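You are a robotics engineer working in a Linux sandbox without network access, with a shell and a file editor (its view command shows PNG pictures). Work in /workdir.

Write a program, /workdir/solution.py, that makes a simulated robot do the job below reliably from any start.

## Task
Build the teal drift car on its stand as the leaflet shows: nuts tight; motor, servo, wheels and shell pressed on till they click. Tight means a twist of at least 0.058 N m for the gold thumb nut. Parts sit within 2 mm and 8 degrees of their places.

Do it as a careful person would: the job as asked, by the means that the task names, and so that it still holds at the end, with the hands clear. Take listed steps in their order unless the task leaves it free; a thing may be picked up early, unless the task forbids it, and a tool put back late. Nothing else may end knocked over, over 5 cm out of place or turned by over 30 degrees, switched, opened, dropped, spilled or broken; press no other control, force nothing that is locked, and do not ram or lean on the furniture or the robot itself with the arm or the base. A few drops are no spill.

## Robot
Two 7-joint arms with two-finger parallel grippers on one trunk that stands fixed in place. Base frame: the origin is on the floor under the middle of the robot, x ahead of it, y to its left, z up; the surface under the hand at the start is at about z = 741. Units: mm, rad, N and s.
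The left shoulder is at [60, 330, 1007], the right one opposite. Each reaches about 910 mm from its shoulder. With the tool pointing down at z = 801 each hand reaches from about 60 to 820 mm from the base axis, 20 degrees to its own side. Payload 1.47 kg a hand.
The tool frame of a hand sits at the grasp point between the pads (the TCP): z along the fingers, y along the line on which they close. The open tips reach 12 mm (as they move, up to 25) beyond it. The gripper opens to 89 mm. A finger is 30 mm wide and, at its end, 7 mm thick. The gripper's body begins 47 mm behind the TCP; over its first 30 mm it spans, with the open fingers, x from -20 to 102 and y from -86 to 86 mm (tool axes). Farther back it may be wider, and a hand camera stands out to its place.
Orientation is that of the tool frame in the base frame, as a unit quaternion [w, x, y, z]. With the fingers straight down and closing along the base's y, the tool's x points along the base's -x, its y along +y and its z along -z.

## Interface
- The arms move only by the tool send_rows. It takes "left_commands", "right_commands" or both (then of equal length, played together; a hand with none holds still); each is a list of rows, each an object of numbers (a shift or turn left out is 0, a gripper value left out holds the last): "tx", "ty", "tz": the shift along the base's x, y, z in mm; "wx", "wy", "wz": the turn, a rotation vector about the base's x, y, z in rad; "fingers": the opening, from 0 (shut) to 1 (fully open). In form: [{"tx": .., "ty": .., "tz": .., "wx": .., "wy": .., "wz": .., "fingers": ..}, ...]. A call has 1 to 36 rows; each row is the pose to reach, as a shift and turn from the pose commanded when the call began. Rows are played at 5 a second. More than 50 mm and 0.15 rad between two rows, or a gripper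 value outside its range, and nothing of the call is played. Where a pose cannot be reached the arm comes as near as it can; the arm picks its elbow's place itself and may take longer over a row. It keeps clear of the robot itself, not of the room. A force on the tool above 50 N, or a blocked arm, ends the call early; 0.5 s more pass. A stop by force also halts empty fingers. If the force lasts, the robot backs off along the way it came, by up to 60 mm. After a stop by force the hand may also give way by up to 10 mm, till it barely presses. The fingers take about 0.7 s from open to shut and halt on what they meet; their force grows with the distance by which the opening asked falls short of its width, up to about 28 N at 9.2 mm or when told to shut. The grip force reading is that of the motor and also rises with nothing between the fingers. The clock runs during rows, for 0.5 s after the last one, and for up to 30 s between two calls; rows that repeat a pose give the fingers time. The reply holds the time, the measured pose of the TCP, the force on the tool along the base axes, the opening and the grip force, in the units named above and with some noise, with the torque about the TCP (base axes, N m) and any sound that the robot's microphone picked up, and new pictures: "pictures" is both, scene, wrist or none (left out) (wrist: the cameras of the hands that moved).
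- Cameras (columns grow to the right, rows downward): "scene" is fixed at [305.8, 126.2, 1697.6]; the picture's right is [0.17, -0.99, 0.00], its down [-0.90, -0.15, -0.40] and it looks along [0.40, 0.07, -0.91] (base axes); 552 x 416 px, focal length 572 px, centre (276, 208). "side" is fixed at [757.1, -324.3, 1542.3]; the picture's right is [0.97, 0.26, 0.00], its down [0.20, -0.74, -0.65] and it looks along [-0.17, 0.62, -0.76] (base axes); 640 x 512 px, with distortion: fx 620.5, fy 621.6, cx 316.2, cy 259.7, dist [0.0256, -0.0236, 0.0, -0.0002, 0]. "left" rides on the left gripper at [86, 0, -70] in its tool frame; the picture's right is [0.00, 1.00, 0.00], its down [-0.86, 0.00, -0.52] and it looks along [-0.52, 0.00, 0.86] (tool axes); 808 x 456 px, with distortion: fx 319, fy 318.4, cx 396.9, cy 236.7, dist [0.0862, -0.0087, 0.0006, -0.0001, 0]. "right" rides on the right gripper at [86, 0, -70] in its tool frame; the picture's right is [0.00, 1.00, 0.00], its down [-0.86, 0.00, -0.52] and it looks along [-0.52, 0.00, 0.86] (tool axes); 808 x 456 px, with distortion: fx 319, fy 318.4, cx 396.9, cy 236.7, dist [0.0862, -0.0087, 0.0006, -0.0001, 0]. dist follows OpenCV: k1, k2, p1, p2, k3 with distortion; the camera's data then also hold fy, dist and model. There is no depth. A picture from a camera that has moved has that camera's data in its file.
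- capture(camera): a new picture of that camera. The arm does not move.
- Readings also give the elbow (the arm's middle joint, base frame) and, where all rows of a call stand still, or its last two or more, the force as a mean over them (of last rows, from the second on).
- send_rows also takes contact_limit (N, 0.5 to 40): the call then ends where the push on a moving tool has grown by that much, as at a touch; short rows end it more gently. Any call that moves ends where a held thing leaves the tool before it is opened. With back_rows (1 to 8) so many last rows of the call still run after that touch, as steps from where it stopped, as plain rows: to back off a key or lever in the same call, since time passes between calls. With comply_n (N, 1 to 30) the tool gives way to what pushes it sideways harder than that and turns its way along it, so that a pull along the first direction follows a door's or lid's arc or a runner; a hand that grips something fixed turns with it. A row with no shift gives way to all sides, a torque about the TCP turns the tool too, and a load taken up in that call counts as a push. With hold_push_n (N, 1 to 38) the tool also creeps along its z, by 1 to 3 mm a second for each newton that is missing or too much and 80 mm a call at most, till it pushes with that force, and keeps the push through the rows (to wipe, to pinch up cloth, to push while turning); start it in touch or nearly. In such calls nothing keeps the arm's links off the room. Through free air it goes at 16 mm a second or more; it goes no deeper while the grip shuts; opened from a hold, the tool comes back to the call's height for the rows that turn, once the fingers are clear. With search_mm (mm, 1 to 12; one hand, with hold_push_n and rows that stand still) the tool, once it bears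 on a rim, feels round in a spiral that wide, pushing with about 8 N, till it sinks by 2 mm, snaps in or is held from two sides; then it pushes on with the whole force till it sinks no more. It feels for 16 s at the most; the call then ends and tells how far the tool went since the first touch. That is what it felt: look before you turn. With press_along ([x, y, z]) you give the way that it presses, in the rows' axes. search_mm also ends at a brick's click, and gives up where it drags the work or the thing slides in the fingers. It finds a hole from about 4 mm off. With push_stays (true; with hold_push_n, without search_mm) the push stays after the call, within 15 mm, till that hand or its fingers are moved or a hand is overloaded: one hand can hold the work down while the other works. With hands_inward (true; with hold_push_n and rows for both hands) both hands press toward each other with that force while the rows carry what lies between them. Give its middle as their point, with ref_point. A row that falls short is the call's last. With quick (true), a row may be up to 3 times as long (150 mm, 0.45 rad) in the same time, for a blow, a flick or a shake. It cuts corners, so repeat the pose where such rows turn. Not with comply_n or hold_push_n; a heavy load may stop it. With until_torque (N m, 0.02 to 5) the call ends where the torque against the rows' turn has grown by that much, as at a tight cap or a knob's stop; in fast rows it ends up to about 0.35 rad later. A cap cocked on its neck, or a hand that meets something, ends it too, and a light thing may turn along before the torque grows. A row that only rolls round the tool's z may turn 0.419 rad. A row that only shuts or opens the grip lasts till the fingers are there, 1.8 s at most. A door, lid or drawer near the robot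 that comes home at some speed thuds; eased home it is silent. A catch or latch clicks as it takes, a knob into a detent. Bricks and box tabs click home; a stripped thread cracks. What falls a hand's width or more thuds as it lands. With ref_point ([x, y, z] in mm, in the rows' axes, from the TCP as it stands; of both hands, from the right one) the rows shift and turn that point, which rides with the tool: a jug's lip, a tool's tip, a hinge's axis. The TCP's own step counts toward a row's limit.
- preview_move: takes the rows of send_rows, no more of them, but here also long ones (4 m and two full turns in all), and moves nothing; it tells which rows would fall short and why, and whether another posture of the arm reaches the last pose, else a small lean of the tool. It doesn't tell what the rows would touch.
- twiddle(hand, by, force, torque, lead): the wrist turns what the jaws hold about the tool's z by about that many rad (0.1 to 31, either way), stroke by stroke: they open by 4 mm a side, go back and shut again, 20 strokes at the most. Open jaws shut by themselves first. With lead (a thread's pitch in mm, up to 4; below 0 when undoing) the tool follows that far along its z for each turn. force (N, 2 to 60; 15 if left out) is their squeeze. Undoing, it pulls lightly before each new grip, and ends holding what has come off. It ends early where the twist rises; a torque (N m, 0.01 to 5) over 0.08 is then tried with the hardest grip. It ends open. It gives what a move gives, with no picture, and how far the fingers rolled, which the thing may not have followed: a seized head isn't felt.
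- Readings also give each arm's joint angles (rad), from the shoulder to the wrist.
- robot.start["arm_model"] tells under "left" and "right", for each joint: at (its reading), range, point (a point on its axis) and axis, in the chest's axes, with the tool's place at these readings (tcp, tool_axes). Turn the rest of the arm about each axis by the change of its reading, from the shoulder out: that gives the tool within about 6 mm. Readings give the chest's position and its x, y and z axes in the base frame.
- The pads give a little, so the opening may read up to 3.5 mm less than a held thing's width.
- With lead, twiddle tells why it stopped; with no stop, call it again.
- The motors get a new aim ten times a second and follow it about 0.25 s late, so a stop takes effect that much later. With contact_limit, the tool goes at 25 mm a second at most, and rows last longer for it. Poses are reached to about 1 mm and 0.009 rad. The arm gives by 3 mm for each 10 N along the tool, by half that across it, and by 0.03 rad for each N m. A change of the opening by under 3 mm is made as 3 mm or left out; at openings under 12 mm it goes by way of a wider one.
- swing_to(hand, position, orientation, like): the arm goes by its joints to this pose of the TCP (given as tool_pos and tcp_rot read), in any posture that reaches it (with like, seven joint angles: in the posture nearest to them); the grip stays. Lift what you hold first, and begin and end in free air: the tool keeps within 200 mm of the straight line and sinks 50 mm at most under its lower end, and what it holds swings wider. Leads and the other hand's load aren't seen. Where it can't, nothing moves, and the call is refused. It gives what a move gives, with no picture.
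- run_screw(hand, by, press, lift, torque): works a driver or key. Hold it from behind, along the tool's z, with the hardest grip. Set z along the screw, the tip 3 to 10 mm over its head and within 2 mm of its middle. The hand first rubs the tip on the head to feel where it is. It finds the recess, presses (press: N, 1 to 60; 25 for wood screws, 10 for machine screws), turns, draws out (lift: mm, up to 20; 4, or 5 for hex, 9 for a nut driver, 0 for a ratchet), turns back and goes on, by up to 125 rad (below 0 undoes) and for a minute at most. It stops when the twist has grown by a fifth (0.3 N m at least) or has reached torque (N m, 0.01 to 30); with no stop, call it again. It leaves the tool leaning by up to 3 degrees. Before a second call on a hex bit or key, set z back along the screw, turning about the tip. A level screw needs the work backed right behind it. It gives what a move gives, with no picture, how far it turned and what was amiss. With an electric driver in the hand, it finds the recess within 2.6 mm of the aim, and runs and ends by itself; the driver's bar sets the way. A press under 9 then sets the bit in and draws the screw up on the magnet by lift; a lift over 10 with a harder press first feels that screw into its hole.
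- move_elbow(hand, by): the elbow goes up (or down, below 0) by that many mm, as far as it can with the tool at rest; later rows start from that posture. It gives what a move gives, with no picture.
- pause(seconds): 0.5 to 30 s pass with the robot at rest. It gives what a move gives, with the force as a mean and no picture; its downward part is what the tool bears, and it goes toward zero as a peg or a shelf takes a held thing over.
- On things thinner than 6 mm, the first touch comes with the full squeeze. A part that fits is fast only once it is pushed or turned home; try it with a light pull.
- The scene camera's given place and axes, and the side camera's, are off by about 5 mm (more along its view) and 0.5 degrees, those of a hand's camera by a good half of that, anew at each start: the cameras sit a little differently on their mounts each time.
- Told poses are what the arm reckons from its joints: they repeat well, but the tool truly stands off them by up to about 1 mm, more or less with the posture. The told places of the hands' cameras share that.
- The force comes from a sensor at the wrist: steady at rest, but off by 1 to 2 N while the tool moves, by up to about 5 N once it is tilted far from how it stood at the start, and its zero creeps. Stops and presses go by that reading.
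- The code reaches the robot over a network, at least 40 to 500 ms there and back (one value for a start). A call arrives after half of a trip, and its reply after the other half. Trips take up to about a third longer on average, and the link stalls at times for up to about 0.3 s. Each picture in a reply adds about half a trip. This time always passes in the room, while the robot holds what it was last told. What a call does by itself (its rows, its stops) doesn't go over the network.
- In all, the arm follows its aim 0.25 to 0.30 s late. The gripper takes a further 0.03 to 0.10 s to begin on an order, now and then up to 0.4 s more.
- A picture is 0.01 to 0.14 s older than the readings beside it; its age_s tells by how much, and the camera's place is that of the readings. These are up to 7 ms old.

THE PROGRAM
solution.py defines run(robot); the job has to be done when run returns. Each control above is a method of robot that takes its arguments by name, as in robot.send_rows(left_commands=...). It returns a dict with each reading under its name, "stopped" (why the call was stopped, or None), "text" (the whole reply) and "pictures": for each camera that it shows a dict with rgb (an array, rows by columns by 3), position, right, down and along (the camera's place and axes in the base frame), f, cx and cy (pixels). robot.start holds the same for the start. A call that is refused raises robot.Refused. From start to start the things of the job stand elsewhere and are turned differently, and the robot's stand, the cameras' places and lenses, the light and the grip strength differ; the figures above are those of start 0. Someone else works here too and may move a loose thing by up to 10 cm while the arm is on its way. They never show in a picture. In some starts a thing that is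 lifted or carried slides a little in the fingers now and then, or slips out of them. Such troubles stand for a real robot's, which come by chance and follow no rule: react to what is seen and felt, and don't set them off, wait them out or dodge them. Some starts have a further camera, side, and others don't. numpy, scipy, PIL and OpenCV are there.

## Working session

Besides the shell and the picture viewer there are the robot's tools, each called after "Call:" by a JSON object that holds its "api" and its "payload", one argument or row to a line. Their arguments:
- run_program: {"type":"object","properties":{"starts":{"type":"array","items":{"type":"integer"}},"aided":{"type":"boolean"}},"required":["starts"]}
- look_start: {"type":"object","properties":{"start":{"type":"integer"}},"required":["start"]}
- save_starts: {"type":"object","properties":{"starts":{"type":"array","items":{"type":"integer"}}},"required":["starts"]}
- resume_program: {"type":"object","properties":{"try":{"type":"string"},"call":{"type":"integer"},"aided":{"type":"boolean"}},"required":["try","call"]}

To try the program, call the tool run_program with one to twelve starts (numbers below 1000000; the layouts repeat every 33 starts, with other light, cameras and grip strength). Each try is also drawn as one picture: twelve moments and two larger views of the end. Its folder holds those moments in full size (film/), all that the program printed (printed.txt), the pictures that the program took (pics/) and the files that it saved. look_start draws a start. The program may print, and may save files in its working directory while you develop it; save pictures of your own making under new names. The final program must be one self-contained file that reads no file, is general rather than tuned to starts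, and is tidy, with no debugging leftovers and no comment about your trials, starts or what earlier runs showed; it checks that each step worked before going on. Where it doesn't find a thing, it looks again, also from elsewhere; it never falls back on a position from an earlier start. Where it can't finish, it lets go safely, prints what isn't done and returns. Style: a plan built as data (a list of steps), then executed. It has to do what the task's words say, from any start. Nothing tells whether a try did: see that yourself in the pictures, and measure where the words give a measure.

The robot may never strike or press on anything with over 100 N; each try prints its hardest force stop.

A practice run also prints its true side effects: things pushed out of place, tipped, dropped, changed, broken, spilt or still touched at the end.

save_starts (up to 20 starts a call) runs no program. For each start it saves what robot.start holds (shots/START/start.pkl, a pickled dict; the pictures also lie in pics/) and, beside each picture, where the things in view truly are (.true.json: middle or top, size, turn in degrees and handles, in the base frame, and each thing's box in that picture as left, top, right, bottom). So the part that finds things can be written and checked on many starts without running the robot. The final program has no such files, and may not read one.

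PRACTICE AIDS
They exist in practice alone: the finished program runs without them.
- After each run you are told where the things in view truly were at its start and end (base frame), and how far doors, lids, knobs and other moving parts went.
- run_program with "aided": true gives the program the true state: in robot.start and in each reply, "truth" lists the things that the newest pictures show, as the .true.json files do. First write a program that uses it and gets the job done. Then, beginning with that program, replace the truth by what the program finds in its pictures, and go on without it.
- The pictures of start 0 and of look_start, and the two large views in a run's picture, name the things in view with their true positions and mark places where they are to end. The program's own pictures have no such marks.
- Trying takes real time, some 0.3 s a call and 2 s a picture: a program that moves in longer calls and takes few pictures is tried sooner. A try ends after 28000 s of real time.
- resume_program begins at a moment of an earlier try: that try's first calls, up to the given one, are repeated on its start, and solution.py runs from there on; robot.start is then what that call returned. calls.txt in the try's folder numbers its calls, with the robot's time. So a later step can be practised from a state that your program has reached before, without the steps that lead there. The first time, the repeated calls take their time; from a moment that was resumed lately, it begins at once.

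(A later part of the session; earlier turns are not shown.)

```bash
cd /workdir && cat src/c_*.py src/d_*.py
```

```text
# ---------------------------------------------------------------- the hand cameras' mounts

def grid_rays(view, level):
    """For base x and y, the rays (camera axes) to points on the mat's grid lines that cross that axis."""
    mat = cv2.medianBlur(view.rgb, 9).astype(np.float32)
    grey = mat.mean(2)
    even = ((grey > 0.6 * np.percentile(grey, 80)) & (np.ptp(mat, axis=2) < 0.3 * grey)
            & (cv2.morphologyEx(grey, cv2.MORPH_GRADIENT, np.ones((7, 7))) < 0.12 * grey))
    ridge = even * (grey - cv2.GaussianBlur(view.rgb.astype(np.float32).mean(2), (0, 0), 0.7)) / (grey + 1)
    across, along = np.meshgrid(np.arange(-280, 280, 0.5), np.arange(-280, 280, 1.0))
    rays = []
    for offsets in ((across, along), (along, across)):
        points = np.stack([*offsets, 0 * along], -1) + [view.eye[0], view.eye[1], level]
        pixels = view.project(points).astype(np.float32)
        bands = cv2.remap(ridge, pixels[..., 0], pixels[..., 1], cv2.INTER_LINEAR).reshape(-1, 14, 1120)
        least = bands.reshape(-1, 2, 7, 1120).mean(2).min(1)
        bands, middles = bands.mean(1), points.reshape(-1, 14, 1120, 3).mean(1)
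        row, column = np.nonzero(((bands == cv2.dilate(bands, np.ones((1, 21)))) & (least > 0.012))[:, 1:-1])
        before, peak, after = (bands[row, column + k] for k in range(3))
        share = 0.5 * (before - after) / np.minimum(before - 2 * peak + after, -1e-9)
        found = middles[row, column + 1] + share[:, None] * (middles[0, 1] - middles[0, 0])
        rays.append(unit(apply(inv(view.frame), found)))
    return rays


def calibrate(views, level):
    """Finds how a hand camera sits off its told pose, from views of the mat's grid at about that level.

    Returns the correction, the mat's level and how many of the points found lie on the grid.
    """
    rays = [grid_rays(view, level) for view in views]
    middle = np.mean([view.eye for view in views], axis=0)

    def on_mat(values):
        frames = [nudged(view.told, values[:6]) for view in views]
        lines = []
        for axis in range(2):
            ways = np.vstack([found[axis] @ frame[:3, :3].T for found, frame in zip(rays, frames)])
            eyes = np.repeat([frame[:3, 3] for frame in frames], [len(found[axis]) for found in rays], axis=0)
            points = eyes + ways * ((level + values[6] - eyes[:, 2]) / ways[:, 2])[:, None] - middle
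            lines.append(points @ rot(Z * values[7] / 100)[:, axis])
        return lines

    def residuals(values):
        return np.concatenate([(places - first + spacing / 2) % spacing - spacing / 2 for places, first, spacing
                               in zip(on_mat(values), values[8:10], values[10:12])])

    values, spacings = np.zeros(12), np.arange(44, 58, 0.1)
    for axis, places in enumerate(on_mat(values)):
        waves = np.exp(2j * np.pi * places / spacings[:, None]).sum(1)
        best = abs(waves).argmax()
        values[[8 + axis, 10 + axis]] = spacings[best] * np.angle(waves[best]) / (2 * np.pi), spacings[best]
    stiffness = np.diag(np.r_[np.full(3, 1 / 3 ** 2), np.full(3, 1 / 0.6 ** 2), 1 / 1.5 ** 2, 1, np.full(4, 1e-6)])
    for tolerance in np.geomspace(6, 0.3, 12):
        errors, slopes = jacobian(lambda step: residuals(values + step), 12)
        weighted = slopes.T * (abs(slopes) < 1e3).all(1) / (1 + (errors / tolerance) ** 2) ** 2 / tolerance ** 2
        values -= np.linalg.solve(weighted @ slopes + stiffness, weighted @ errors + stiffness @ values)
    return nudged(np.eye(4), values[:6]), level + values[6], int((abs(residuals(values)) < 0.4).sum())


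# ---------------------------------------------------------------- the kit

@dataclass
class Grip:
    """Two opposite faces of a part: the axis across them, where they lie on it, points spread over them,
    how far beyond their middle the finger tips may reach, and by how many degrees the pads may lean on them."""
    axis: int
    span: tuple
    face: np.ndarray
    depths: tuple
    leans: tuple

    @property
    def width(self):
        return self.span[1] - self.span[0]


def flat_grip(axis, span, first, second, depths=(-1, 0, 1, 2, 3, 4.5, 6, 8), leans=(0,)):
    """Faces that cover these ranges of the two axes after the grip's axis."""
    a, b = np.meshgrid(*(np.linspace(low, high, 17)[1::2] for low, high in (first, second)))
    return Grip(axis, span, np.roll(np.c_[a.ravel(), b.ravel(), np.full(64, np.mean(span))], axis + 1, axis=1),
                depths, leans)


UPRIGHT, OVER = pose(), pose(turn=X * np.pi)
SIDES, ENDS = ([pose(turn=s * axis * np.pi / 2) for s in (1, -1)] for axis in (X, Y))


@dataclass(eq=False)
class Kind:
    """A kind of part. Its frame has z up as it is to sit; the first grip is the one to fit it with."""
    name: str
    colour: str
    shape: Shape
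    spans: list
    grips: list = ()
    spins: int = 1
    rests: tuple = (UPRIGHT,)

    def turns(self):
        """The turns about z that leave the part as it was."""
        return np.array([pose(turn=Z * 2 * np.pi * k / self.spins) for k in range(self.spins)])

    @property
    def middle(self):
        return (self.shape.corners.min(0) + self.shape.corners.max(0)) / 2

    @property
    def size(self):
        return np.ptp(self.shape.corners, axis=0).max()

    @property
    def area(self):
        return np.sort(np.ptp(self.shape.corners, axis=0))[1:].prod()

    def apart(self, first, second):
        """How far two poses of the part differ: at its middle, and in angle."""
        turns = inv(first) @ second @ self.turns()
        cosine = (np.trace(turns[:, :3, :3], axis1=1, axis2=2).max() - 1) / 2 if self.spins < 3 else turns[0, 2, 2]
        return np.linalg.norm(apply(first, self.middle) - apply(second, self.middle)), np.arccos(np.clip(cosine, -1, 1))


def brick(name, colour, half_x, half_y, height, radius, patches=()):
    xs, ys, zs = both(half_x), both(half_y), (0, height)
    grips = [flat_grip(0, xs, both(half_y - radius / 2), zs), flat_grip(1, ys, zs, both(half_x - radius))]
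    return Kind(name, colour, Shape([slab(half_x, half_y, radius, zs, colour)], patches), [(xs, ys, zs)], grips, 2,
                (UPRIGHT, SIDES[0], ENDS[0]))


def arc(start, middle, stop):
    share = np.linspace(-1, 1, 7)[:-1, None]
    start, middle, stop = np.array([start, middle, stop], float)
    return middle + share * (stop - start) / 2 + share ** 2 * ((start + stop) / 2 - middle)


def pane(front, side, rear, nose, tail):
    """A window across the shell, from three points of its right edge and the middles of its other two."""
    front, side, rear, mirror = np.array([front, side, rear, (1, -1, 1)], float)
    outline = [arc(front * mirror, nose, front), arc(front, side, rear), arc(rear, tail, rear * mirror),
               arc(rear * mirror, side * mirror, front * mirror)]
    return Patch(np.vstack(outline), unit(np.cross(rear - front, Y)), 'teal')


def shell_shape():
    def section(x, low, foot, top, high):
        return [(x, -foot, low), (x, foot, low), (x, top, high), (x, -top, high)]

    body = [(-76, 1, 25, 23, 14), (-62, 0, 28, 26, 22), (-31, 0, 29, 28, 27.5), (58, 0, 29, 27, 30), (76, 4, 27, 26, 30)]
    cabin = [(-30, 27, 27, 26, 27.5), (-2, 27, 28, 20, 40), (35, 27, 28, 20.5, 39.5), (56, 27, 27, 25, 30.4)]
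    solids = [Solid(np.array([section(*a), section(*b)], float), 'teal')
              for run in (body, cabin) for a, b in zip(run, run[1:])]
    patches = [pane((-27.7, 26.2, 28.6), (-15, 23, 35), (-2.2, 20.2, 40.8), (-32.4, 0, 30.2), (-3.9, 0, 42.2)),
               pane((35.1, 20.9, 40.3), (45.6, 23.4, 36), (56.1, 25.8, 31.1), (35.9, 0, 41.7), (57.2, 0, 32.7)),
               Patch(slab(5, 27.2, 3.1, [32.5], 'black').ends[0] + 71.2 * X, Z, 'black')]
    return Shape([], [patch.at(pose(-1.2 * Z)) for patch in patches], solids, 1.5)


def chassis_solids():
    solids = [block(both(72.4), both(14.9), (0, FLOOR), 'black')]
    for x, half_x, half_y in ((-32.07, 6, 12), (-5.6, 7.9, 22), (12.9, 8, 13.5), (62.47, 8, 12.5)):
        for s in (-1, 1):
            solids += [block((x + s * half_x, x + s * (half_x + 1.1)), both(half_y + 1.1), (FLOOR, 5.3), 'black'),
                       block((x - half_x, x + half_x), (s * half_y, s * (half_y + 1.1)), (FLOOR, 5.3), 'black')]
    solids += [block(xs, both(8.9), (FLOOR, 14.9), 'azure') for xs in ((-52.05, -38.6), (39.4, 52.4))]
    solids += [rod((x, 0, 0), 2.7, (14.9, 24.6), 'black') for x in POSTS]
    for x in STUDS:
        solids += [rod((x, 0, 0), 3.27, (FLOOR, SHOULDER), 'azure'), rod((x, 0, 0), 2, (SHOULDER, 22.6), 'metal')]
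    for s in (-1, 1):
        solids += [block((-72.4, -61.5), (s * 14.9, s * 16.9), (0, FLOOR), 'black'),
                   block((-17.2, 21.35), (s * 14.9, s * 25), (0, FLOOR), 'black'),
                   block((-21.1, 25.1), (s * 25.5, s * 29), (-4, 3.3), 'metal'),
                   rod((-67.55, s * 10, 0), 1.5, (FLOOR, 12.2), 'metal')]
        for x in AXLES:
            solids += [block((x - 2.3, x + 2.3), (s * 16.2, s * 19), (2.6, 14.8), 'azure'),
                       rod((x, 0, AXLE_Z), 3.8, (s * 19, s * 21.5), 'metal', 1),
                       rod((x, 0, AXLE_Z), 1.35, (s * 21.5, s * 26.8), 'metal', 1)]
    return solids + [rod((53.2, 0, 9.25), 7.1, (-15, -13), 'metal', 1)]


def spans_of(solids):
    return [tuple(zip(solid.ends.min((0, 1)), solid.ends.max((0, 1)))) for solid in solids]


FLOOR, SHOULDER, AXLE_Z = 1.86, 13.57, 9.38
POSTS, STUDS, AXLES = (-46.04, 49.44), (-19.06, 27.42), (-46.03, 44.97)
SPRINGS = [((x - 7, x + 3), both(16), (2, 16)) for x in AXLES]
STAND = [(both(56), both(35), (-55, -49)), (both(25), both(25), (-55, 0))]
CHASSIS = Kind('chassis', 'black', Shape(chassis_solids(), [], [block(*span, 'metal') for span in STAND], 1.5),
               spans_of(chassis_solids()) + SPRINGS + STAND)

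MOTOR = Kind('motor', 'orange',
             Shape([block(both(11.83), both(7.38), (0, 3.84), 'black'), rod((0, 0, 8.83), 7.02, both(11.41), 'orange', 0),
                    rod((0, 0, 8.83), 2.74, (13.94, 16.23), 'gold', 0)]),
             [(both(11.8), both(7.4), (0, 15.9)), ((11.8, 16.2), both(2.8), (6, 11.6))],
             [flat_grip(0, (-11.41, 16.23), both(2.3), (6.5, 11.1)), flat_grip(1, both(7.2), (1, 9.5), both(11))],
             rests=(UPRIGHT, OVER, *SIDES, ENDS[1]))
SERVO = Kind('servo', 'blue',
             Shape([block(both(11.28), both(5.19), (0, 12.47), 'blue'), rod((5.79, 0, 0), 4.38, (12.83, 14.27), 'white')]),
             [(both(11.3), both(5.3), (0, 12.5)), ((1.4, 10.2), both(4.4), (12.5, 14.3))],
             [flat_grip(0, both(11.3), both(5), (0, 12.4)), flat_grip(1, both(5.3), (0, 12.4), both(11))],
             rests=(UPRIGHT, OVER, *SIDES, *ENDS))
CONTROLLER = replace(brick('speed controller', 'green', 12.9, 7.06, 10.85, 0.9),
                     shape=Shape([slab(12.9, 7.06, 0.9, (0, 8.86), 'green')], [],
                                 [block((x - 0.6, x + 0.6), both(6.8), (8.86, 10.85), 'green')
                                  for x in np.linspace(-11.2, 11.2, 9)]))
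BATTERY = brick('battery', 'yellow', 21.35, 7.2, 10.3, 1.3)
BUMPER = brick('bumper', 'pink', 20.95, 4.96, 9.76, 3.4, [disc((x, 0, 9.77), 1.89, Z, 'pink') for x in both(10)])
DECK = Kind('top deck', 'red',
            Shape([slab(28.08, 8.02, 4, (0, 1.6), 'red')], [disc((x, 0, 1.61), 2.2, Z, 'red') for x in both(23.15)]),
            [(both(28), both(8), (0, 1.6))],
            [flat_grip(0, both(28.08), both(4), (0, 1.6), (3.5, 4.5, 6)), flat_grip(1, both(8), (0, 1.6), both(12), (3, 3.7, 4.5))], 2,
            (UPRIGHT, pose(11.05 * Z)))
NUT = Kind('nut', 'gold', Shape([rod((0, 0, 0), 6.42, (2, 11.77), 'gold')], [disc((0, 0, 11.78), 1.93, Z, 'black')],
                                [rod((0, 0, 0), 4, (0, 2), 'gold')]),
           [(both(6.4), both(4.5), (0, 11.8)), (both(4.5), both(6.4), (0, 11.8))],
           [flat_grip(0, both(6.4), both(2), (2, 11.8))], 24, (UPRIGHT, OVER, SIDES[0]))
WHEEL = Kind('wheel', 'black', Shape([rod((0, 0, 0), 12.25, both(4.25), 'black')]),
             [(both(12.5), both(6), both(4.5)), (both(6), both(12.5), both(4.5)), (both(10), both(10), both(4.5))],
             [flat_grip(0, both(12.5), both(2.5), both(4))], 24, (UPRIGHT, OVER, SIDES[0]))
SHELL = Kind('shell', 'teal', shell_shape(), [(both(78), both(30), (0, 32)), ((-25, 55), both(25), (32, 43))],
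             [flat_grip(1, both(29.5), (8, 26), both(16), (4, 7, 10, 13), (0, -4, 4, -8, 8, -12, 12))], rests=(UPRIGHT, OVER, *SIDES))
RACK = Kind('rack', 'tan',
            Shape([slab(43.85, 14.9, 3, (0, 3.6), 'tan')]
                  + [block(x + np.array(xs), ys, (3.6, 8.6), 'tan') for x in both(22.1) for s in (-1, 1)
                     for xs, ys in ((both(11.4), (s * 5, s * 7.9)), ((s * 8.8, s * 11.4), both(5)))], spacing=1.5),
            [(both(44), both(15), (0, 4)), (both(33.5), both(8), (4, 9))], spins=2)
REST = Kind('rest', 'tan',
            Shape([slab(21.4, 14.9, 2, (0, 3.3), 'tan')]
                  + [block((s * 15, s * 18.6), both(12.9), (3.3, 11.05), 'tan') for s in (-1, 1)]),
            [(both(21.4), both(14.9), (0, 3.3))] + [((s * 15, s * 18.6), both(12.9), (3.3, 11.05)) for s in (-1, 1)],
            spins=2)
```

```bash
cd /workdir && cat src/e_*.py
```

```text
# ---------------------------------------------------------------- boxes and the robot's own shape

class Boxes:
    """Oriented boxes, made from (x, y, z) ranges in a frame."""

    def __init__(self, spans=(), frame=np.eye(4)):
        spans = np.array(spans, float).reshape(-1, 3, 2)
        self.centres, self.halves = apply(frame, spans.mean(2)), np.ptp(spans, axis=2) / 2
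        self.axes = np.broadcast_to(frame[:3, :3], (len(spans), 3, 3))

    def __add__(self, other):
        total = Boxes()
        for name in ('centres', 'halves', 'axes'):
            setattr(total, name, np.concatenate([getattr(self, name), getattr(other, name)]))
        return total

    def distance(self, points):
        """From each point to each box."""
        beyond = abs(np.einsum('...mc,mck->...mk', points[..., None, :] - self.centres, self.axes)) - self.halves
        return np.linalg.norm(np.maximum(beyond, 0), axis=-1) + np.minimum(beyond.max(-1), 0)

    def clearance(self, spans, frames, most=20):
        """The least gap to boxes with these ranges in each of the frames, by separating axes."""
        own = Boxes(spans)
        centres = np.einsum('nck,hk->nhc', frames[:, :3, :3], own.centres) + frames[:, None, :3, 3]
        close = self.distance(centres) - np.linalg.norm(own.halves, axis=1)[:, None] < most
        frame, mine, other = np.nonzero(close)
        turn = frames[frame, :3, :3].transpose(0, 2, 1)
        theirs = (turn @ self.axes[other]).transpose(0, 2, 1)
        offset = turn @ (self.centres[other] - centres[frame, mine])[..., None]
        crossed = np.cross(np.eye(3)[:, None], theirs[:, None]).reshape(-1, 9, 3)
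        crossed = np.where(abs(crossed).max(2, keepdims=True) > 1e-3, unit(crossed), X)
        ways = np.concatenate([np.broadcast_to(np.eye(3), theirs.shape), theirs, crossed], 1)
        gaps = (abs(ways @ offset) - abs(ways) @ own.halves[mine, :, None]
                - abs(ways @ theirs.transpose(0, 2, 1)) @ self.halves[other, :, None])
        least = np.full(len(frames), float(most))
        np.minimum.at(least, frame, gaps.max((1, 2), initial=-np.inf))
        return least


WIDEST = 88.8
STRAIGHT = 0.62
CAMERA = pose((86.3, 0, -69.7), orthonormal(np.array([Y, (-0.856, 0, -0.517), (-0.517, 0, 0.856)]).T))
LINKS = [(1, (0, 0, 0), (0, 75, 0), 55), (1, (0, 80, 20), (0, 80, 110), 50), (1, (0, 80, 110), (0, 0, 190), 50),
         (2, (0, 0, 190), (52, 0, 293), 52), (3, (52, 0, 293), (52, 75, 293), 50), (3, (52, 75, 293), (0, 75, 370), 48),
         (3, (0, 75, 370), (-25, 0, 400), 48), (4, (-25, 0, 400), (-25, 0, 480), 45),
         (4, (-25, 0, 480), (-25, 68, 570), 32), (4, (-25, 62, 570), (-25, 62, 645), 36),
         (5, (-25, 0, 635), (-101, 0, 635), 50), (6, (-101, 0, 610), (-101, 0, 730), 42)]


def tip_depth(width):
    """How far the finger tips reach beyond the TCP at that opening."""
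    return np.sqrt(55 ** 2 - (width / 2 - 8.93) ** 2) - 29.74


def pad_spans(narrow, wide):
    """The room that the pads take as they move between two openings, in the tool's frame."""
    depths = tip_depth(np.linspace(narrow, wide, 5))
    tip, root, inner, outer = depths.max(), depths.min() - 39, narrow / 2, wide / 2
    layers = [(15, outer + 6.5, tip - 2.5), (12.5, outer + 6.5, tip), (8.5, outer + 11.5, tip - 7.5)]
    return [(both(x), (s * inner, s * y), (root, z)) for x, y, z in layers for s in (-1, 1)]


def hand_spans(narrow, wide):
    """The same for the whole hand; all but the pads are given some mm to spare."""
    tip = tip_depth(np.linspace(narrow, wide, 5)).max()
    levers = [(both(x), (s * (narrow / 2 - 1), s * (wide / 2 + y)), (-90, tip - z))
              for x, y, z in ((16, 21, 39), (16, 34, 47), (10, 52, 57)) for s in (-1, 1)]
    return pad_spans(narrow, wide) + levers + [
        (both(26), both(53), (-80, -44)), (both(36), both(53), (-160, -80)), ((-59, 0), both(20), (-125, -75)),
        ((0, 80), both(10), (-130, -82)), ((64, 107), both(19), (-102, -59))]


class Kinematics:
    """An arm's joints as screws, taken back to the posture in which all of them read zero."""

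    def __init__(self, model, chest):
        self.limits = np.array(model['range'], float)
        self.set_screws(unit(np.array(model['axis'], float)), np.array(model['point'], float) + chest)
        back = self.links(-np.array([model['at']], float))[0]
        self.tool = back[6] @ pose(np.array(model['tcp']) + chest, orthonormal(np.array(model['tool_axes']).T))
        self.set_screws((back[:, :3, :3] @ self.axes[..., None])[..., 0],
                        np.array([apply(frame, point) for frame, point in zip(back, self.points)]))
        self.shoulder = self.points[1]
        mirror = np.array([1, np.sign(self.shoulder[1]), 1])
        balls = [(link - 1, *(self.shoulder + mirror * point), 1, radius)
                 for link, start, stop, radius in LINKS for point in np.linspace(start, stop, 4)]
        self.balls = np.array(balls)

    def set_screws(self, axes, points):
        self.axes, self.points, self.screws = axes, points, np.zeros((7, 4, 4))
        self.screws[:, :3, :3] = np.cross(np.eye(3), axes[:, None])
        self.screws[:, :3, 3] = np.cross(points, axes)

    def links(self, joints):
        """How each link has moved from the zero posture, for each row of joint angles."""
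        angles = joints[..., None, None]
        moves = np.eye(4) + np.sin(angles) * self.screws + (1 - np.cos(angles)) * (self.screws @ self.screws)
        for k in range(1, 7):
            moves[:, k] = moves[:, k - 1] @ moves[:, k]
        return moves

    def forward(self, joints):
        """The tool's poses and Jacobians."""
        links = self.links(joints)
        tools = links[:, 6] @ self.tool
        axes = (links[..., :3, :3] @ self.axes[..., None])[..., 0]
        points = (links[..., :3, :3] @ self.points[..., None])[..., 0] + links[..., :3, 3]
        return tools, np.concatenate([np.cross(axes, tools[:, None, :3, 3] - points), axes], 2).transpose(0, 2, 1)

    def seeds(self, goals, swivel):
        """Postures to start the search from: elbow up, the tool down and turned like the goal."""
        side, away = self.axes[0, 2], goals[:, :3, 3] - self.shoulder
        joints = np.tile([0, 0.5, swivel, 1.5, 0, 1.1, 0], (len(goals), 1))
        joints[:, 0] = np.sign(side) * heading(away.T) - 0.7 * swivel
        relative = self.forward(joints)[0][:, :3, :3].transpose(0, 2, 1) @ goals[:, :3, :3]
        roll = np.arctan2(relative[:, 1, 0] - relative[:, 0, 1], relative[:, 0, 0] + relative[:, 1, 1])
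        joints[:, 6] = roll * np.sign(self.axes[6] @ self.tool[:3, 2])
        return joints

    def solve(self, goals, joints, rounds=12):
        """Postures for the goals that keep the third joint of the given ones, and which of them get there."""
        joints, free = np.array(joints, float), [0, 1, 3, 4, 5, 6]
        for _ in range(rounds):
            tools, slopes = self.forward(joints)
            slopes = slopes[:, :, free] / np.repeat([300, 1], 3)[:, None]
            errors = np.c_[(goals[:, :3, 3] - tools[:, :3, 3]) / 300,
                           Rotation.from_matrix(goals[:, :3, :3] @ tools[:, :3, :3].transpose(0, 2, 1)).as_rotvec()]
            across, size = slopes.transpose(0, 2, 1), (errors ** 2).sum(1)
            step = np.linalg.solve(across @ slopes + (1e-4 + 0.1 * size[:, None, None]) * np.eye(6),
                                   across @ errors[..., None])[..., 0]
            joints[:, free] += step / np.maximum(1, abs(step).max(1, keepdims=True) / 0.5)
            joints = np.clip(joints, self.limits[:, 0] + 0.1, self.limits[:, 1] - 0.1)
            joints[:, 3] = np.maximum(joints[:, 3], STRAIGHT)
        return joints, size < 1e-6

    def gaps(self, joints, boxes):
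        """The gap to the boxes all along the arm's links, for each posture."""
        centres = self.links(joints)[:, self.balls[:, 0].astype(int), :3] @ self.balls[:, 1:5, None]
        return boxes.distance(centres[..., 0]).min(2) - self.balls[:, 5]


# ---------------------------------------------------------------- moving an arm

class Arm:
    """One arm: where it was sent (`aim`), where it is (`tool`), what it holds (`load`), feels and hears.

    The told place of its camera is truer than that of its tool; `bias` carries the one over to the other.
    """

    def __init__(self, robot, hand):
        self.robot, self.hand = robot, hand
        self.model = Kinematics(robot.start['arm_model'][hand], np.round(robot.start['chest position']))
        self.mount, self.calibrated = np.eye(4), False
        self.zero, self.bias, self.load, self.sounds = np.zeros(3), np.zeros(3), None, []
        self.note(robot.start)
        self.aim, self.opening = self.tool, WIDEST

    def note(self, reply):
        def read(name):
            return np.array(reply[f'{self.hand}_{name}'], float)

        self.tool = pose(read('tool_pos') + self.bias, Rotation.from_quat(np.roll(read('tcp_rot'), -1)).as_matrix())
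        self.joints, self.width = read('joint angles'), float(read('gripper_width'))
        self.raw_force, self.torque, self.stopped = read('wrist_force'), read('ft_torque'), reply.get('stopped')
        self.sounds += re.findall('[a-z]+', str(reply.get('heard') or ''))

    def call(self, control, may_stop=False, **arguments):
        try:
            self.note(getattr(self.robot, control)(**arguments))
        except self.robot.Refused as refusal:
            raise Trouble(f'a move was refused ({refusal})') from None
        if self.stopped and ('left the tool' in self.stopped or not may_stop):
            self.aim = self.tool
            raise Trouble(self.stopped.split(';')[0])

    @property
    def force(self):
        return self.raw_force - self.zero

    @property
    def clicked(self):
        return bool({'snap', 'click'} & set(self.sounds))

    def tare(self):
        self.zero = self.raw_force

    def follow(self, path, openings=(), **limits):
        """Sends the tool through these poses, one a row. Returns whether it got to the end within the limits."""
        rows = [dict(zip(('tx', 'ty', 'tz', 'wx', 'wy', 'wz'), np.r_[
            target[:3, 3] - self.aim[:3, 3], rotvec(target[:3, :3] @ self.aim[:3, :3].T)].tolist())) for target in path]
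        for row, opening in zip(rows, openings):
            self.opening = float(np.clip(opening, 0, WIDEST))
            row['fingers'] = self.opening / WIDEST
        self.call('send_rows', bool(limits), **{f'{self.hand}_commands': rows}, **limits)
        if self.stopped:
            passed = [at for ends in zip([self.aim] + path, path) for at in [ends[0]] + self.line(*ends, 1, 0.01)]
            path = [min(passed, key=lambda at: np.linalg.norm(step_between(at, self.tool)))]
        self.aim = path[-1]
        return not self.stopped

    @staticmethod
    def line(start, stop, speed, turn_step=0.12):
        """The poses of a straight move at that many mm a second."""
        shift, turn = stop[:3, 3] - start[:3, 3], rotvec(stop[:3, :3] @ start[:3, :3].T)
        count = int(np.ceil(max(np.linalg.norm(shift) * 5 / speed, np.linalg.norm(turn) / turn_step, 1)))
        return [pose(start[:3, 3] + shift * k / count, rot(turn * k / count) @ start[:3, :3])
                for k in range(1, count + 1)]

    def move(self, *goals, speed=100, **limits):
        path = [self.aim]
        for goal in goals:
            path += self.line(path[-1], goal, speed)
        path = path[1:] + path[-1:]
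        return all(self.follow(path[k:k + 36], **limits) for k in range(0, len(path), 36))

    def grip(self, opening):
        self.follow([self.aim] * 2, [opening] * 2)

    def swing(self, goal, joints):
        quaternion = np.roll(Rotation.from_matrix(goal[:3, :3]).as_quat(), 1)
        self.call('swing_to', hand=self.hand, position=(goal[:3, 3] - self.bias).tolist(),
                  orientation=quaternion.tolist(), like=joints.tolist())
        self.aim = goal

    def lean(self, push, square):
        """Changes the aim so that the tool pushes with that force, and keeps it turned like `square`."""
        change, along = push + self.force, self.tool[:3, 2]
        slopes = self.model.forward(self.joints[None])[1][0]
        give = slopes @ slopes[:3].T @ change / 1e6
        shift = give[:3] + 0.15 * change + 0.1 * along * (along @ change)
        turn = rot(give[3:] + 0.7 * rotvec(square[:3, :3] @ self.tool[:3, :3].T))
        self.move(pose(self.aim[:3, 3] + shift, turn @ self.aim[:3, :3]), speed=15)

    def look(self):
        """A picture from the hand's camera, with the fingers as screens."""
        view = View(self.robot.capture(camera=self.hand)['pictures'][self.hand], self.mount)
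        view.tool = view.told @ inv(CAMERA)
        change = view.tool[:3, 3] - self.tool[:3, 3]
        self.tool, self.aim, self.bias = view.tool, shifted(self.aim, change), self.bias + change
        fingers = [block(*span, 'black') for span in hand_spans(self.width, self.width)[:10]]
        view.screens = [(Shape(fingers, spacing=50), view.tool)]
        return view
```

```bash
cd /workdir && cat src/f_*.py
```

```text
# ---------------------------------------------------------------- the workplace

FINGERS_DOWN = np.diag([1.0, -1, -1])
TABLE_LEVEL = 742
HOVER = 45
PAD_SETBACK = 1.2


@dataclass(eq=False)
class Thing:
    """Something that was seen; `held` is its pose in the tool's frame while a hand has it."""
    kind: Kind
    frame: np.ndarray
    views: list = field(default_factory=list)
    held: np.ndarray = None
    fitted: bool = False

    @property
    def middle(self):
        return apply(self.frame, self.kind.middle)

    def boxes(self):
        return Boxes(self.kind.spans, self.frame)


class Room:
    """The stand with what is round it, and the things on the table."""
    MAT = ((-165, 185), both(340))
    STAND_HEIGHT = 55

    def __init__(self, car):
        self.car, self.level, self.things = car, car[2, 3] - self.STAND_HEIGHT, []

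    def furniture(self):
        """The table, the wall, the leaflets that lean back behind the mat, and the next workplace."""
        corner = pose((*self.car[:2, 3], self.level))
        flat = [(both(900), both(1500), (-100, 0)), (both(900), (355, 500), (0, 1200)),
                ((-250, 205), (-1500, -355), (0, 50)), ((70, 170), (-450, -365), (0, 175))]
        leaning = [((0, 150), span, (0, 350)) for span in (both(190), (-900, -330))]
        return Boxes(flat, corner) + Boxes(leaning, corner @ pose((205, 0, -2), Y * 38 * DEG))

    def obstacles(self, without=None):
        others = [thing.boxes() for thing in self.things if thing is not without and thing.held is None]
        return sum(others, self.furniture() + Boxes(CHASSIS.spans, self.car))

    def screens(self, without=None):
        """What may stand between a camera and the thing looked at."""
        return [(CHASSIS.shape, self.car)] + [(thing.kind.shape, thing.frame) for thing in self.things
                                              if thing is not without and thing.held is None]

    def holds(self, place):
        """Whether a place is on this workplace's part of the table."""
        x, y = (place - self.car[:3, 3])[:2]
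        return -350 < y < 355 and -400 < x < (215 if abs(y) < 180 else 330)

    def mat_margin(self, place):
        """How far inside the mat's edge a place is."""
        return min(min(at - low, high - at) for at, (low, high) in zip(place - self.car[:3, 3], self.MAT))

    def surface(self, place):
        return self.level - 2 * (self.mat_margin(place) < 0)


# ---------------------------------------------------------------- grasps and ways

@dataclass
class Stance:
    """An arm at a thing: the thing's pose, the tool's pose in the thing's frame, the tool's path from there
    to where it hovers, and the posture at that hover."""
    arm: Arm
    frame: np.ndarray
    grasp: np.ndarray
    path: np.ndarray
    joints: np.ndarray
    cost: float
    thing: Thing = None
    grip: Grip = None
    opening: float = WIDEST


def grasps(kind, grip, pitches, offsets):
    """Tool poses on a grip, in the part's frame, and what each costs for the part of the faces that it misses."""
    across, middle = np.eye(3)[grip.axis], grip.face.mean(0)
    poses, costs = [], []
    for side, pitch in itertools.product((1, -1) if kind.spins == 1 else (1,), pitches):
        along = rot(across * pitch * DEG) @ -Z
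        axes = np.array([np.cross(side * across, along), side * across, along]).T
        face = (grip.face - middle) @ axes
        for offset, depth in itertools.product(offsets, grip.depths):
            inside = np.c_[15 - abs(face[:, 0] - offset), depth - PAD_SETBACK - face[:, 2]]
            share = np.mean(np.clip(inside.min(1) + 0.5, 0, 1) * np.clip((inside.sum(1) - 1) / 2, 0, 1))
            if share > 0.3:
                poses.append(pose(middle + axes @ [offset, 0, depth - tip_depth(grip.width)], axes))
                costs.append(3 * (1 - share) + 0.05 * abs(offset))
    return np.array(poses), np.array(costs)


def hand_costs(obstacles, spans, passed, least):
    """What it costs to bring the hand through each row of poses: infinite where it has less room than `least`."""
    gaps = np.full(len(passed), 4.0)
    for k in range(passed.shape[1]):
        index = np.flatnonzero(gaps > least)
        gaps[index] = np.minimum(gaps[index], obstacles.clearance(spans, passed[index, k], 4))
    return np.where(gaps > least, 1.6 * (1 - (gaps - least) / (4 - least)) ** 3, np.inf)


def sight_costs(obstacles, tools, targets):
    """What it costs that something stands between the hand's camera and what it is to look at."""
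    eyes = (tools @ CAMERA)[:, :3, 3]
    points = targets[:, None] + np.linspace(0.2, 0.8, 9)[:, None] * (eyes - targets)[:, None]
    return 1.5 * np.clip(1 - obstacles.distance(points).min((1, 2)) / 12, 0, 1)


def arm_costs(arm, room, tools, hovers):
    """What it costs the arm to be at each tool pose and its hover, and its posture at the hover."""
    costs, postures, furniture = np.full(len(tools), np.inf), np.zeros((len(tools), 7)), room.furniture()
    in_reach = np.ones(len(tools), bool)
    for swivel in (0, -0.4, 0.4, -0.8, 0.8, -1.2):
        index = np.flatnonzero(in_reach & (costs > abs(swivel) + 0.2))
        if not len(index):
            break
        down, there = arm.model.solve(tools[index], arm.model.seeds(tools[index], swivel))
        up, above = arm.model.solve(hovers[index], down, 6)
        gap = np.minimum(arm.model.gaps(down, furniture), arm.model.gaps(up, furniture)).min(1)
        bend = np.minimum(down[:, 3], up[:, 3])
        cost = (abs(swivel) + np.clip(1 - (gap - 14) / 10, 0, 1) + 4 * np.maximum(abs(down[:, 6]) - 2.7, 0)
                + 3 * np.maximum(0.85 - bend, 0))
        better = there & above & (gap > 14) & (cost < costs[index])
        costs[index[better]], postures[index[better]], in_reach[index] = cost[better], up[better], bend > STRAIGHT
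    return costs, postures


def stances(arm, room, thing, frames, grasp_poses, costs, spans, way=None, window=0.5):
    """The stances for a thing at one of these poses and in one of these grasps, down to `window` behind the best.

    `way` holds the shifts by which the thing leaves a seat; without it the thing is on the table.
    """
    if not len(grasp_poses):
        return []
    tools = (frames[None] @ grasp_poses[:, None]).reshape(-1, 4, 4)
    tilt = np.arccos(np.clip(-tools[:, 2, 2], -1, 1))
    totals = np.broadcast_to(costs.reshape(len(grasp_poses), -1), (len(grasp_poses), len(frames))).ravel()
    totals = totals + np.where(tilt < 95 * DEG, 1.2 * tilt + 1.5 * tilt ** 2, np.inf)
    order, obstacles, found = np.argsort(totals)[:np.isfinite(totals).sum()], room.obstacles(thing), []
    for index in np.split(order, range(300, len(order), 300)):
        if not len(index) or totals[index[0]] > min([stance.cost for stance in found], default=np.inf) + window:
            break
        passed = np.repeat(tools[index, None], 4 if way is None else len(way) + 1, 1)
        back = unit(Z * 0.3 - tools[index, None, :3, 2])
        passed[:, 1:, :3, 3] += Z * 12 + back * [[0], [16], [HOVER - 12]] if way is None else way
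        totals[index] += hand_costs(obstacles, spans, passed, 0.8 if way is None else 0.3)
        index, passed = index[np.isfinite(totals[index])], passed[np.isfinite(totals[index])]
        extra, postures = arm_costs(arm, room, passed[:, 0], passed[:, -1])
        if way is None:
            extra += sight_costs(obstacles, passed[:, 1], frames[index % len(frames), :3] @ [*thing.kind.middle, 1])
        found += [Stance(arm, frames[k % len(frames)], grasp_poses[k // len(frames)], path, joints, totals[k] + more)
                  for k, path, joints, more in zip(index, passed, postures, extra) if np.isfinite(more)]
    return sorted(found, key=lambda stance: stance.cost)


def cheapest_grasps(found):
    """The different grasps among these stances, each with its least cost."""
    best = {}
    for stance in found:
        best.setdefault(stance.grasp.tobytes(), stance)
    return np.array([s.grasp for s in best.values()]).reshape(-1, 4, 4), np.array([s.cost for s in best.values()])


def route(arm, room, goal, joints):
    """Poses and postures to swing through so that the arm, the hand and its load keep clear."""
    obstacles, furniture = room.obstacles(), room.furniture()
    spans = hand_spans(min(arm.width, arm.opening), max(arm.width, arm.opening))

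    def gaps(tools):
        gap = obstacles.clearance(spans, tools)
        return np.minimum(gap, obstacles.clearance(arm.load.kind.spans, tools @ arm.load.held)) if arm.load else gap

    def raised(frame, posture):
        inward = unit((arm.model.shoulder - frame[:3, 3]) * [1, 1, 0])
        frames = [shifted(frame, up * (Z + inward / 4)) for up in (25, 55, 120)]
        high = pose((480, 0.55 * arm.model.shoulder[1], room.level + 250), frame[:3, :3])
        frames = np.array(frames + [high, pose(high[:3, 3], FINGERS_DOWN)])
        postures, there = arm.model.solve(frames, np.vstack([[posture] * 4, arm.model.seeds(frames[4:], 0)]), 25)
        return list(zip(frames[there], postures[there]))

    def clear(start, stop):
        postures = np.linspace(start, stop, 30)
        tools = arm.model.forward(postures)[0]
        needed = (end_gaps - 2 + 0.3 * np.linalg.norm(tools[:, None, :3, 3] - ends[:, :3, 3], axis=2)).min(1)
        return (arm.model.gaps(postures, furniture) > link_gaps).all() and (gaps(tools) > np.minimum(needed, 16)).all()

    nodes = [(arm.tool, arm.joints), (goal, joints)]
    ends, end_postures = (np.array(column) for column in zip(*nodes))
    end_gaps, link_gaps = gaps(ends), np.minimum(arm.model.gaps(end_postures, furniture).min(0) - 4, 10)
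    nodes += raised(*nodes[0]) + raised(*nodes[1])
    queue, done = [(0, [0])], set()
    while queue:
        length, path = heapq.heappop(queue)
        here = path[-1]
        if here in done or (len(path) > 1 and not clear(nodes[path[-2]][1], nodes[here][1])):
            continue
        if here == 1:
            return [nodes[k] for k in path[1:]]
        done.add(here)
        for k in set(range(len(nodes))) - done:
            rise = abs(nodes[k][0][2, 3] - nodes[here][0][2, 3])
            heapq.heappush(queue, (length + 0.4 + abs(nodes[k][1] - nodes[here][1]).max() + rise / 100, path + [k]))
    raise Trouble('no clear way for the arm')


@dataclass(eq=False)
class Seat:
    """Where a part goes, in the car's frame. The part first meets it `entry` mm out, and has found its way in
    once it is less than `caught` mm out; the fingers bring it to `short` mm out. Then the grasps to consider."""
    kind: Kind
    frame: np.ndarray
    entry: float
    caught: float
    short: float = 0
    out: np.ndarray = field(default_factory=lambda: Z)
    grips: int = 1
    pitches: tuple = tuple(range(-50, 51, 10))
    offsets: tuple = (0, -3, 3, -6, 6, -9, 9)

    def way(self, car):
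        """The shifts by which the part comes off, the last one to where it hovers."""
        clear = self.out * (self.entry + 2.5)
        lift = Z * (22 if self.out[2] else 34)
        return np.array([clear / 2, clear, clear + lift / 2, clear + lift]) @ car[:3, :3].T


def seat_stances(arm, room, thing, seat, grasp_poses, costs, width, window=0.5):
    frames = room.car @ shifted(seat.frame, seat.out * seat.short) @ thing.kind.turns()
    return stances(arm, room, thing, frames, grasp_poses, costs, hand_spans(width, width + 5), seat.way(room.car), window)


def take_stances(arm, room, thing, grip, grasp_poses, costs, window=0.5):
    """The ways to take a thing where it lies by one of these grasps, best first."""
    leans = np.array(grip.leans) * DEG
    pivot = pose(Z * (tip_depth(grip.width) - np.mean(grip.depths)))
    rolls = np.array([pivot @ pose(turn=X * lean) @ inv(pivot) for lean in leans])
    grasp_poses, costs = (grasp_poses[:, None] @ rolls).reshape(-1, 4, 4), (costs[:, None] + 8 * abs(leans)).ravel()
    found = []
    for spare, penalty in ((12, 0), (6, 0.7)):
        opening = min(grip.width + spare, WIDEST)
        options = stances(arm, room, thing, thing.frame @ thing.kind.turns(), grasp_poses, costs + penalty,
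                          hand_spans(grip.width, opening), window=window)
        found += [replace(stance, thing=thing, grip=grip, opening=opening) for stance in options]
    return sorted(found, key=lambda stance: stance.cost)


def direct_takes(arm, room, things, seat):
    """The ways to take one of these things so that it can go straight on the seat, best first."""
    found = []
    for grip in seat.kind.grips[:seat.grips]:
        options = seat_stances(arm, room, things[0], seat, *grasps(seat.kind, grip, seat.pitches, seat.offsets),
                               grip.width, 2.5)
        for thing in things if options else ():
            found += take_stances(arm, room, thing, grip, *cheapest_grasps(options))
    return sorted(found, key=lambda stance: stance.cost)


def free_spots(room, thing, shoulder):
    """Places in front of the stand with much room round them and within easy reach of that shoulder, best first."""
    spots = np.array([(x, y, 0) for x in range(430, 700, 15) for y in range(-260, 190, 15)], float)
    spots += [0, room.car[1, 3], room.level + 25]
    size = np.linalg.norm(np.ptp(thing.kind.shape.corners, axis=0)[:2]) / 2
    others = sum([other.boxes() for other in room.things if other is not thing], Boxes(CHASSIS.spans, room.car))
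    gaps = others.distance(spots).min(1) - size
    margins = np.array([room.mat_margin(spot) for spot in spots])
    costs = (np.maximum(70 - gaps, 0) / 15 + 0.7 * (margins < 0) + 3 * (abs(margins) < 0.6 * size + 6)
             + np.linalg.norm((spots - thing.middle)[:, :2], axis=1) / 400
             + np.maximum(np.linalg.norm((spots - shoulder)[:, :2], axis=1) - 660, 0) / 10)
    chosen = []
    for k in np.argsort(costs):
        if gaps[k] > 10 and all(np.linalg.norm(spots[k] - spot) > 60 for spot, _ in chosen):
            chosen.append((spots[k], costs[k]))
    return [(np.array([*spot[:2], room.surface(spot)]), cost) for spot, cost in chosen[:6]]


def laid(kind, rest, place, yaw):
    """The pose of a thing that lies in that way with its middle over the place."""
    turn = rot(Z * yaw) @ rest[:3, :3]
    return pose(place - (turn @ kind.middle) * [1, 1, 0] + Z * (rest[2, 3] - (kind.shape.corners @ turn[2]).min()), turn)


def relocation(arms, room, thing, rest):
    """The best stances to take a thing where it lies and to lay it in that way where the first arm has it handy."""
    spots = free_spots(room, thing, arms[0].model.shoulder)
    frames = np.array([laid(thing.kind, rest, place, yaw * DEG) for place, _ in spots for yaw in range(0, 360, 30)])
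    extra = np.repeat([cost for _, cost in spots], 12) + [0.25 * thing.kind.apart(thing.frame, at)[1] for at in frames]
    least, best = np.inf, None
    for arm, grip in itertools.product(arms, thing.kind.grips):
        penalty = 1.5 * (arm is not arms[0])
        if penalty + extra.min() < least:
            poses, costs = grasps(thing.kind, grip, range(-180, 180, 10), (0, -5, 5, -10, 10))
            takes = take_stances(arm, room, thing, grip, poses, costs + penalty, 1.2)
            poses, costs = cheapest_grasps(takes)
            lays = stances(arm, room, thing, frames, poses, costs[:, None] + extra, hand_spans(grip.width, grip.width + 8), window=0)
            if lays and lays[0].cost < least:
                least, best = lays[0].cost, (next(t for t in takes if np.allclose(t.grasp, lays[0].grasp)), lays[0])
    return best
```

```bash
cd /workdir && cat src/g_*.py src/h_*.py
```

```text
# ---------------------------------------------------------------- finding things

def sampled(image, pixels):
    pixels = pixels.astype(np.float32)
    return cv2.remap(image, pixels[..., 0], pixels[..., 1], cv2.INTER_LINEAR)


def find_car(views, around, reach, step):
    """The chassis as a dark cross with two blue blocks on it, within reach of a place."""
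    def grid(xs, ys, z):
        return [(x, y, z) for x in xs for y in ys]

    blocks = grid((-50, -41, 42, 50), (-6, 0, 6), 14.9)
    plate = grid((-68, -58, -32, -8, 12, 34, 62), (-10, 10), FLOOR) + grid((-8, 12), (-19, 19), FLOOR)
    beside = grid((-80, 80), (-10, 10), 0) + grid((-62, 66), (-25, 25), 0)
    places = np.array(grid(*[np.arange(-reach, reach, step)] * 2, 0)) + around
    scores = sum(sign * sampled(view.match(colour), view.project(places[:, None] + points)).mean(1) for view in views
                 for sign, colour, points in ((2, 'azure', blocks), (1, 'black', plate), (-1, 'black', beside)))
    return fit_edges(views, CHASSIS.shape, pose(places[scores.argmax()]), (3, 3, 1, 0.5, 0.5, 3))


def fill(image, pixels, value):
    cv2.fillConvexPoly(image, cv2.convexHull(np.round(16 * pixels).astype(np.int32)), value, shift=4)


def outlines(view, shape, frame):
    """Each solid of a shape with its corners in the picture, the farthest first."""
    corners = apply(frame, shape.corners)
    stops = np.cumsum([solid.ends.size // 3 for solid in shape.solids])[:-1]
    parts = zip(shape.solids, np.split(corners, stops), np.split(view.project(corners), stops))
    return sorted(parts, key=lambda part: -np.linalg.norm(part[1].mean(0) - view.eye))


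class Search:
    """Looks for one kind of part by its colours. What known things cover above that level counts for nothing."""

    def __init__(self, kind, views, screens, level):
        self.kind, self.views, self.screens, self.open = kind, views, screens, {}
        self.colours = sorted({solid.colour for solid in kind.shape.solids} & {*PAINTS, 'black'})
        for view in views:
            self.open[view] = np.ones(view.size[::-1], np.float32)
            for screen in view.screens + screens:
                for _, corners, pixels in outlines(view, *screen):
                    if corners[:, 2].max() > level:
                        fill(self.open[view], pixels, 0)

    def evidence(self, view, frame, reach=0):
        """For each shift of up to `reach` px: the pixels for the part less those against it, and how many show."""
        parts = outlines(view, self.kind.shape, frame)
        pixels = np.vstack([part[2] for part in parts])
        low, high = np.floor(pixels.min(0)).astype(int) - 4, np.ceil(pixels.max(0)).astype(int) + 5
        labels = np.zeros((high - low)[::-1], np.uint8)
        for solid, _, pixels in parts:
            fill(labels, pixels - low, 2 + self.colours.index(solid.colour) if solid.colour in self.colours else 1)
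        for patch in self.kind.shape.patches:
            if patch.normal @ (apply(inv(frame), view.eye) - patch.outline[0]) > 0:
                fill(labels, view.project(apply(frame, patch.outline)) - low, 1)
        rim = (cv2.dilate(labels, np.ones((7, 7))) > 0) & (labels == 0)

        def crop(image):
            return cv2.warpAffine(image, np.c_[np.eye(2), reach - low], tuple(high - low + 2 * reach), flags=0)

        def summed(values, mask):
            return cv2.matchTemplate(shown * values, mask.astype(np.float32), cv2.TM_CCORR)

        shown = crop(self.open[view])
        total = sum(summed(2 * crop(view.match(colour)) - 1, labels == 2 + k) for k, colour in enumerate(self.colours))
        return total - summed(crop(view.match(self.kind.colour)), rim), summed(1, labels > 1)

    def score(self, frame):
        """The evidence of all views in square mm, and as a share of what should show."""
        middle, sums = apply(frame, self.kind.middle), np.zeros(2)
        for view in self.views:
            if (abs(view.project(middle) / view.size - 0.5) < 0.52).all():
                sums += np.ravel(self.evidence(view, frame)) / view.scale(middle) ** 2
        return sums[0], sums[0] / (sums[1] + 0.15 * self.kind.area)

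    def blobs(self, level):
        """Patches of the part's colour, the largest first: their view and their middle on that level."""
        found = []
        for view in self.views:
            mask = cv2.morphologyEx((view.match(self.kind.colour) * self.open[view] > 0.5).astype(np.uint8),
                                    cv2.MORPH_OPEN, np.ones((2, 2)))
            _, _, stats, centres = cv2.connectedComponentsWithStats(cv2.morphologyEx(mask, cv2.MORPH_CLOSE, np.ones((4, 4))))
            places = view.on_level(centres, level)
            shares = stats[:, 4] / view.scale(places) ** 2 / self.kind.area
            found += [(share, view, place) for share, place in zip(shares[1:], places[1:]) if 0.2 < share < 3]
        return [blob[1:] for blob in sorted(found, key=lambda blob: -min(blob[0], 1 / blob[0]))]

    def guesses(self, view, frames, count=4):
        """The likeliest of these poses in one view, each moved on its level to where it fits best."""
        found = []
        for frame in frames:
            middle = apply(frame, self.kind.middle)
            reach = int(0.35 * self.kind.size * view.scale(middle))
            _, best, _, at = cv2.minMaxLoc(self.evidence(view, frame, reach)[0])
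            found.append((best, shifted(frame, view.on_level(view.project(middle) + at - reach, middle[2])[0] - middle)))
        chosen = []
        for _, frame in sorted(found, key=lambda guess: -guess[0]):
            if len(chosen) < count and all(self.kind.apart(frame, other)[1] > 0.5 for other in chosen):
                chosen.append(frame)
        return chosen


def settle(room, kind, views, frame, screens, far, lying=True):
    """Refines the pose of a thing on the table, up to about `far` mm; over the mat's edge it may lie aslant."""
    middle = apply(frame, kind.middle)
    level = lying and not -kind.size / 2 < room.mat_margin(middle) < 3
    spread = freedoms(frame, (far, far, 0.2, 0.3, 0.3, 3 * far) if level else (far, far, 1, 4, 4, 3 * far))
    reach = far * max(view.scale(middle) for view in views if view.shows(middle)[0] or view is views[-1])
    return fit_edges(views, kind.shape, frame, spread, screens, np.geomspace(max(reach, 2.5), 1.5, 4))[0]


def find_lying(room, kind, views, count):
    """Up to that many things of a kind that lie on the table, the surest first."""
    screens = room.screens()
    level = room.level + kind.middle[2] - kind.shape.corners[:, 2].min() + max(rest[2, 3] for rest in kind.rests)
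    search, found, tried = Search(kind, views, screens, level), [], []
    for view, place in search.blobs(level):
        if not room.holds(place) or any(np.linalg.norm((place - other)[:2]) < 0.45 * kind.size for other in tried):
            continue
        place[2] = room.surface(place)
        options = []
        for rest in kind.rests:
            yaws = np.arange(0, 360 / kind.spins if abs(rest[2, 2]) > 0.9 else 360, 15) * DEG
            options += search.guesses(view, [laid(kind, rest, place, yaw) for yaw in yaws], 2)
        options = [settle(room, kind, views, frame, screens, 2.5)
                   for frame in sorted(options, key=lambda frame: -search.score(frame)[0])[:3]]
        frame = max(options, key=lambda frame: search.score(frame)[0] * (1 + 0.05 * (frame[2, 2] > 0.9)))
        share = search.score(frame)[1]
        if share > LEAST_EVIDENCE:
            tried.append(apply(frame, kind.middle))
            found.append((share, Thing(kind, frame, list(views))))
    return sorted(found, key=lambda pair: -pair[0])[:count]


LEAST_EVIDENCE = 0.1


# ---------------------------------------------------------------- the steps

def sight(eye, target, right):
    """The tool's pose that puts its camera at the eye, looking at the target."""
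    along = unit(np.subtract(target, eye))
    right = unit(right - along * (right @ along))
    return pose(eye, np.array([right, np.cross(along, right), along]).T) @ inv(CAMERA)


SURVEY = [sight((-130, 140, 215), (-155, 140, -55), -Y), sight((40, 130, 225), (40, 130, -55), -Y),
          sight((30, -130, 225), (30, -130, -55), -Y), sight((-130, -140, 215), (-155, -140, -55), -Y)]
CAR_VIEWS = [sight((0, 75, 125), (0, 0, 0), X), sight((0, -75, 125), (0, 0, 0), -X)]
PARKED = pose((400, -400, 1000), FINGERS_DOWN)


class Job:
    def __init__(self, robot):
        self.robot, self.room = robot, None
        self.left, self.right = Arm(robot, 'left'), Arm(robot, 'right')

    def travel(self, arm, goal, joints):
        for frame, posture in route(arm, self.room, goal, joints, arm.load):
            if not arm.swing(frame, posture):
                raise Trouble(f'the arm was stopped: {arm.stopped}')

    def go(self, arm, tool):
        costs, postures = arm_costs(arm, self.room, tool[None], tool[None])
        if not np.isfinite(costs[0]):
            raise Trouble('a pose is out of reach')
        self.travel(arm, tool, postures[0])

    def screens(self, view, without=None):
        """What may stand between the camera and the thing looked at."""
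        screens = [] if without is CHASSIS else [(CHASSIS.shape, self.room.car)]
        for thing in self.room.things:
            if thing is not without and thing.held is not None:
                screens.append((thing.kind.shape, view.tool @ thing.held))
            elif thing is not without and (thing.fitted or without is not CHASSIS):
                screens.append((thing.kind.shape, thing.frame))
        return screens

    def survey(self):
        self.go(self.right, PARKED)
        views = []
        for tool in SURVEY + CAR_VIEWS:
            self.go(self.left, shifted(tool, self.room.car[:3, 3]))
            views.append(self.left.look())
        self.left.mount, level, count = calibrate(views, self.room.level)
        self.left.calibrated = True
        for view in views:
            view.frame = view.told @ self.left.mount
        car = shifted(self.room.car, Z * (level - self.room.level))
        car, _ = fit_edges(views, CHASSIS.shape, car, (3, 3, 1, 0.5, 0.5, 2))
        self.room.car, share = fit_edges(views[-2:], CHASSIS.shape, car, (1, 1, 1, 0.5, 0.5, 1), reaches=(2, 1.5, 1.2))
        self.room.level = level
        return views

    def refit_car(self, view, spread=(0.5, 0.5, 0.3, 0.2, 0.2, 0.3)):
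        return fit_edges([view], CHASSIS.shape, self.room.car, spread, self.screens(view, CHASSIS), (3, 2, 1.5))

    def refit_lying(self, thing, view, far=3):
        spin = 0 if thing.kind.spins > 2 else 3 * far
        edge = -np.ptp(thing.kind.shape.corners, axis=0).max() / 2 < self.room.mat_margin(thing.middle) < 3
        spread = freedoms(thing.frame, (far, far, 1, 4, 4, spin) if edge else (far, far, 0.2, 0.3, 0.3, spin))
        return fit_edges([view], thing.kind.shape, thing.frame, spread, self.screens(view, thing),
                         (2.5 * far, 1.5 * far, 3, 2, 1.5))

    def refit_held(self, thing, view, spread):
        frame, share = fit_edges([view], thing.kind.shape, view.tool @ thing.held, freedoms(thing.held, spread))
        return inv(view.tool) @ frame, share
```

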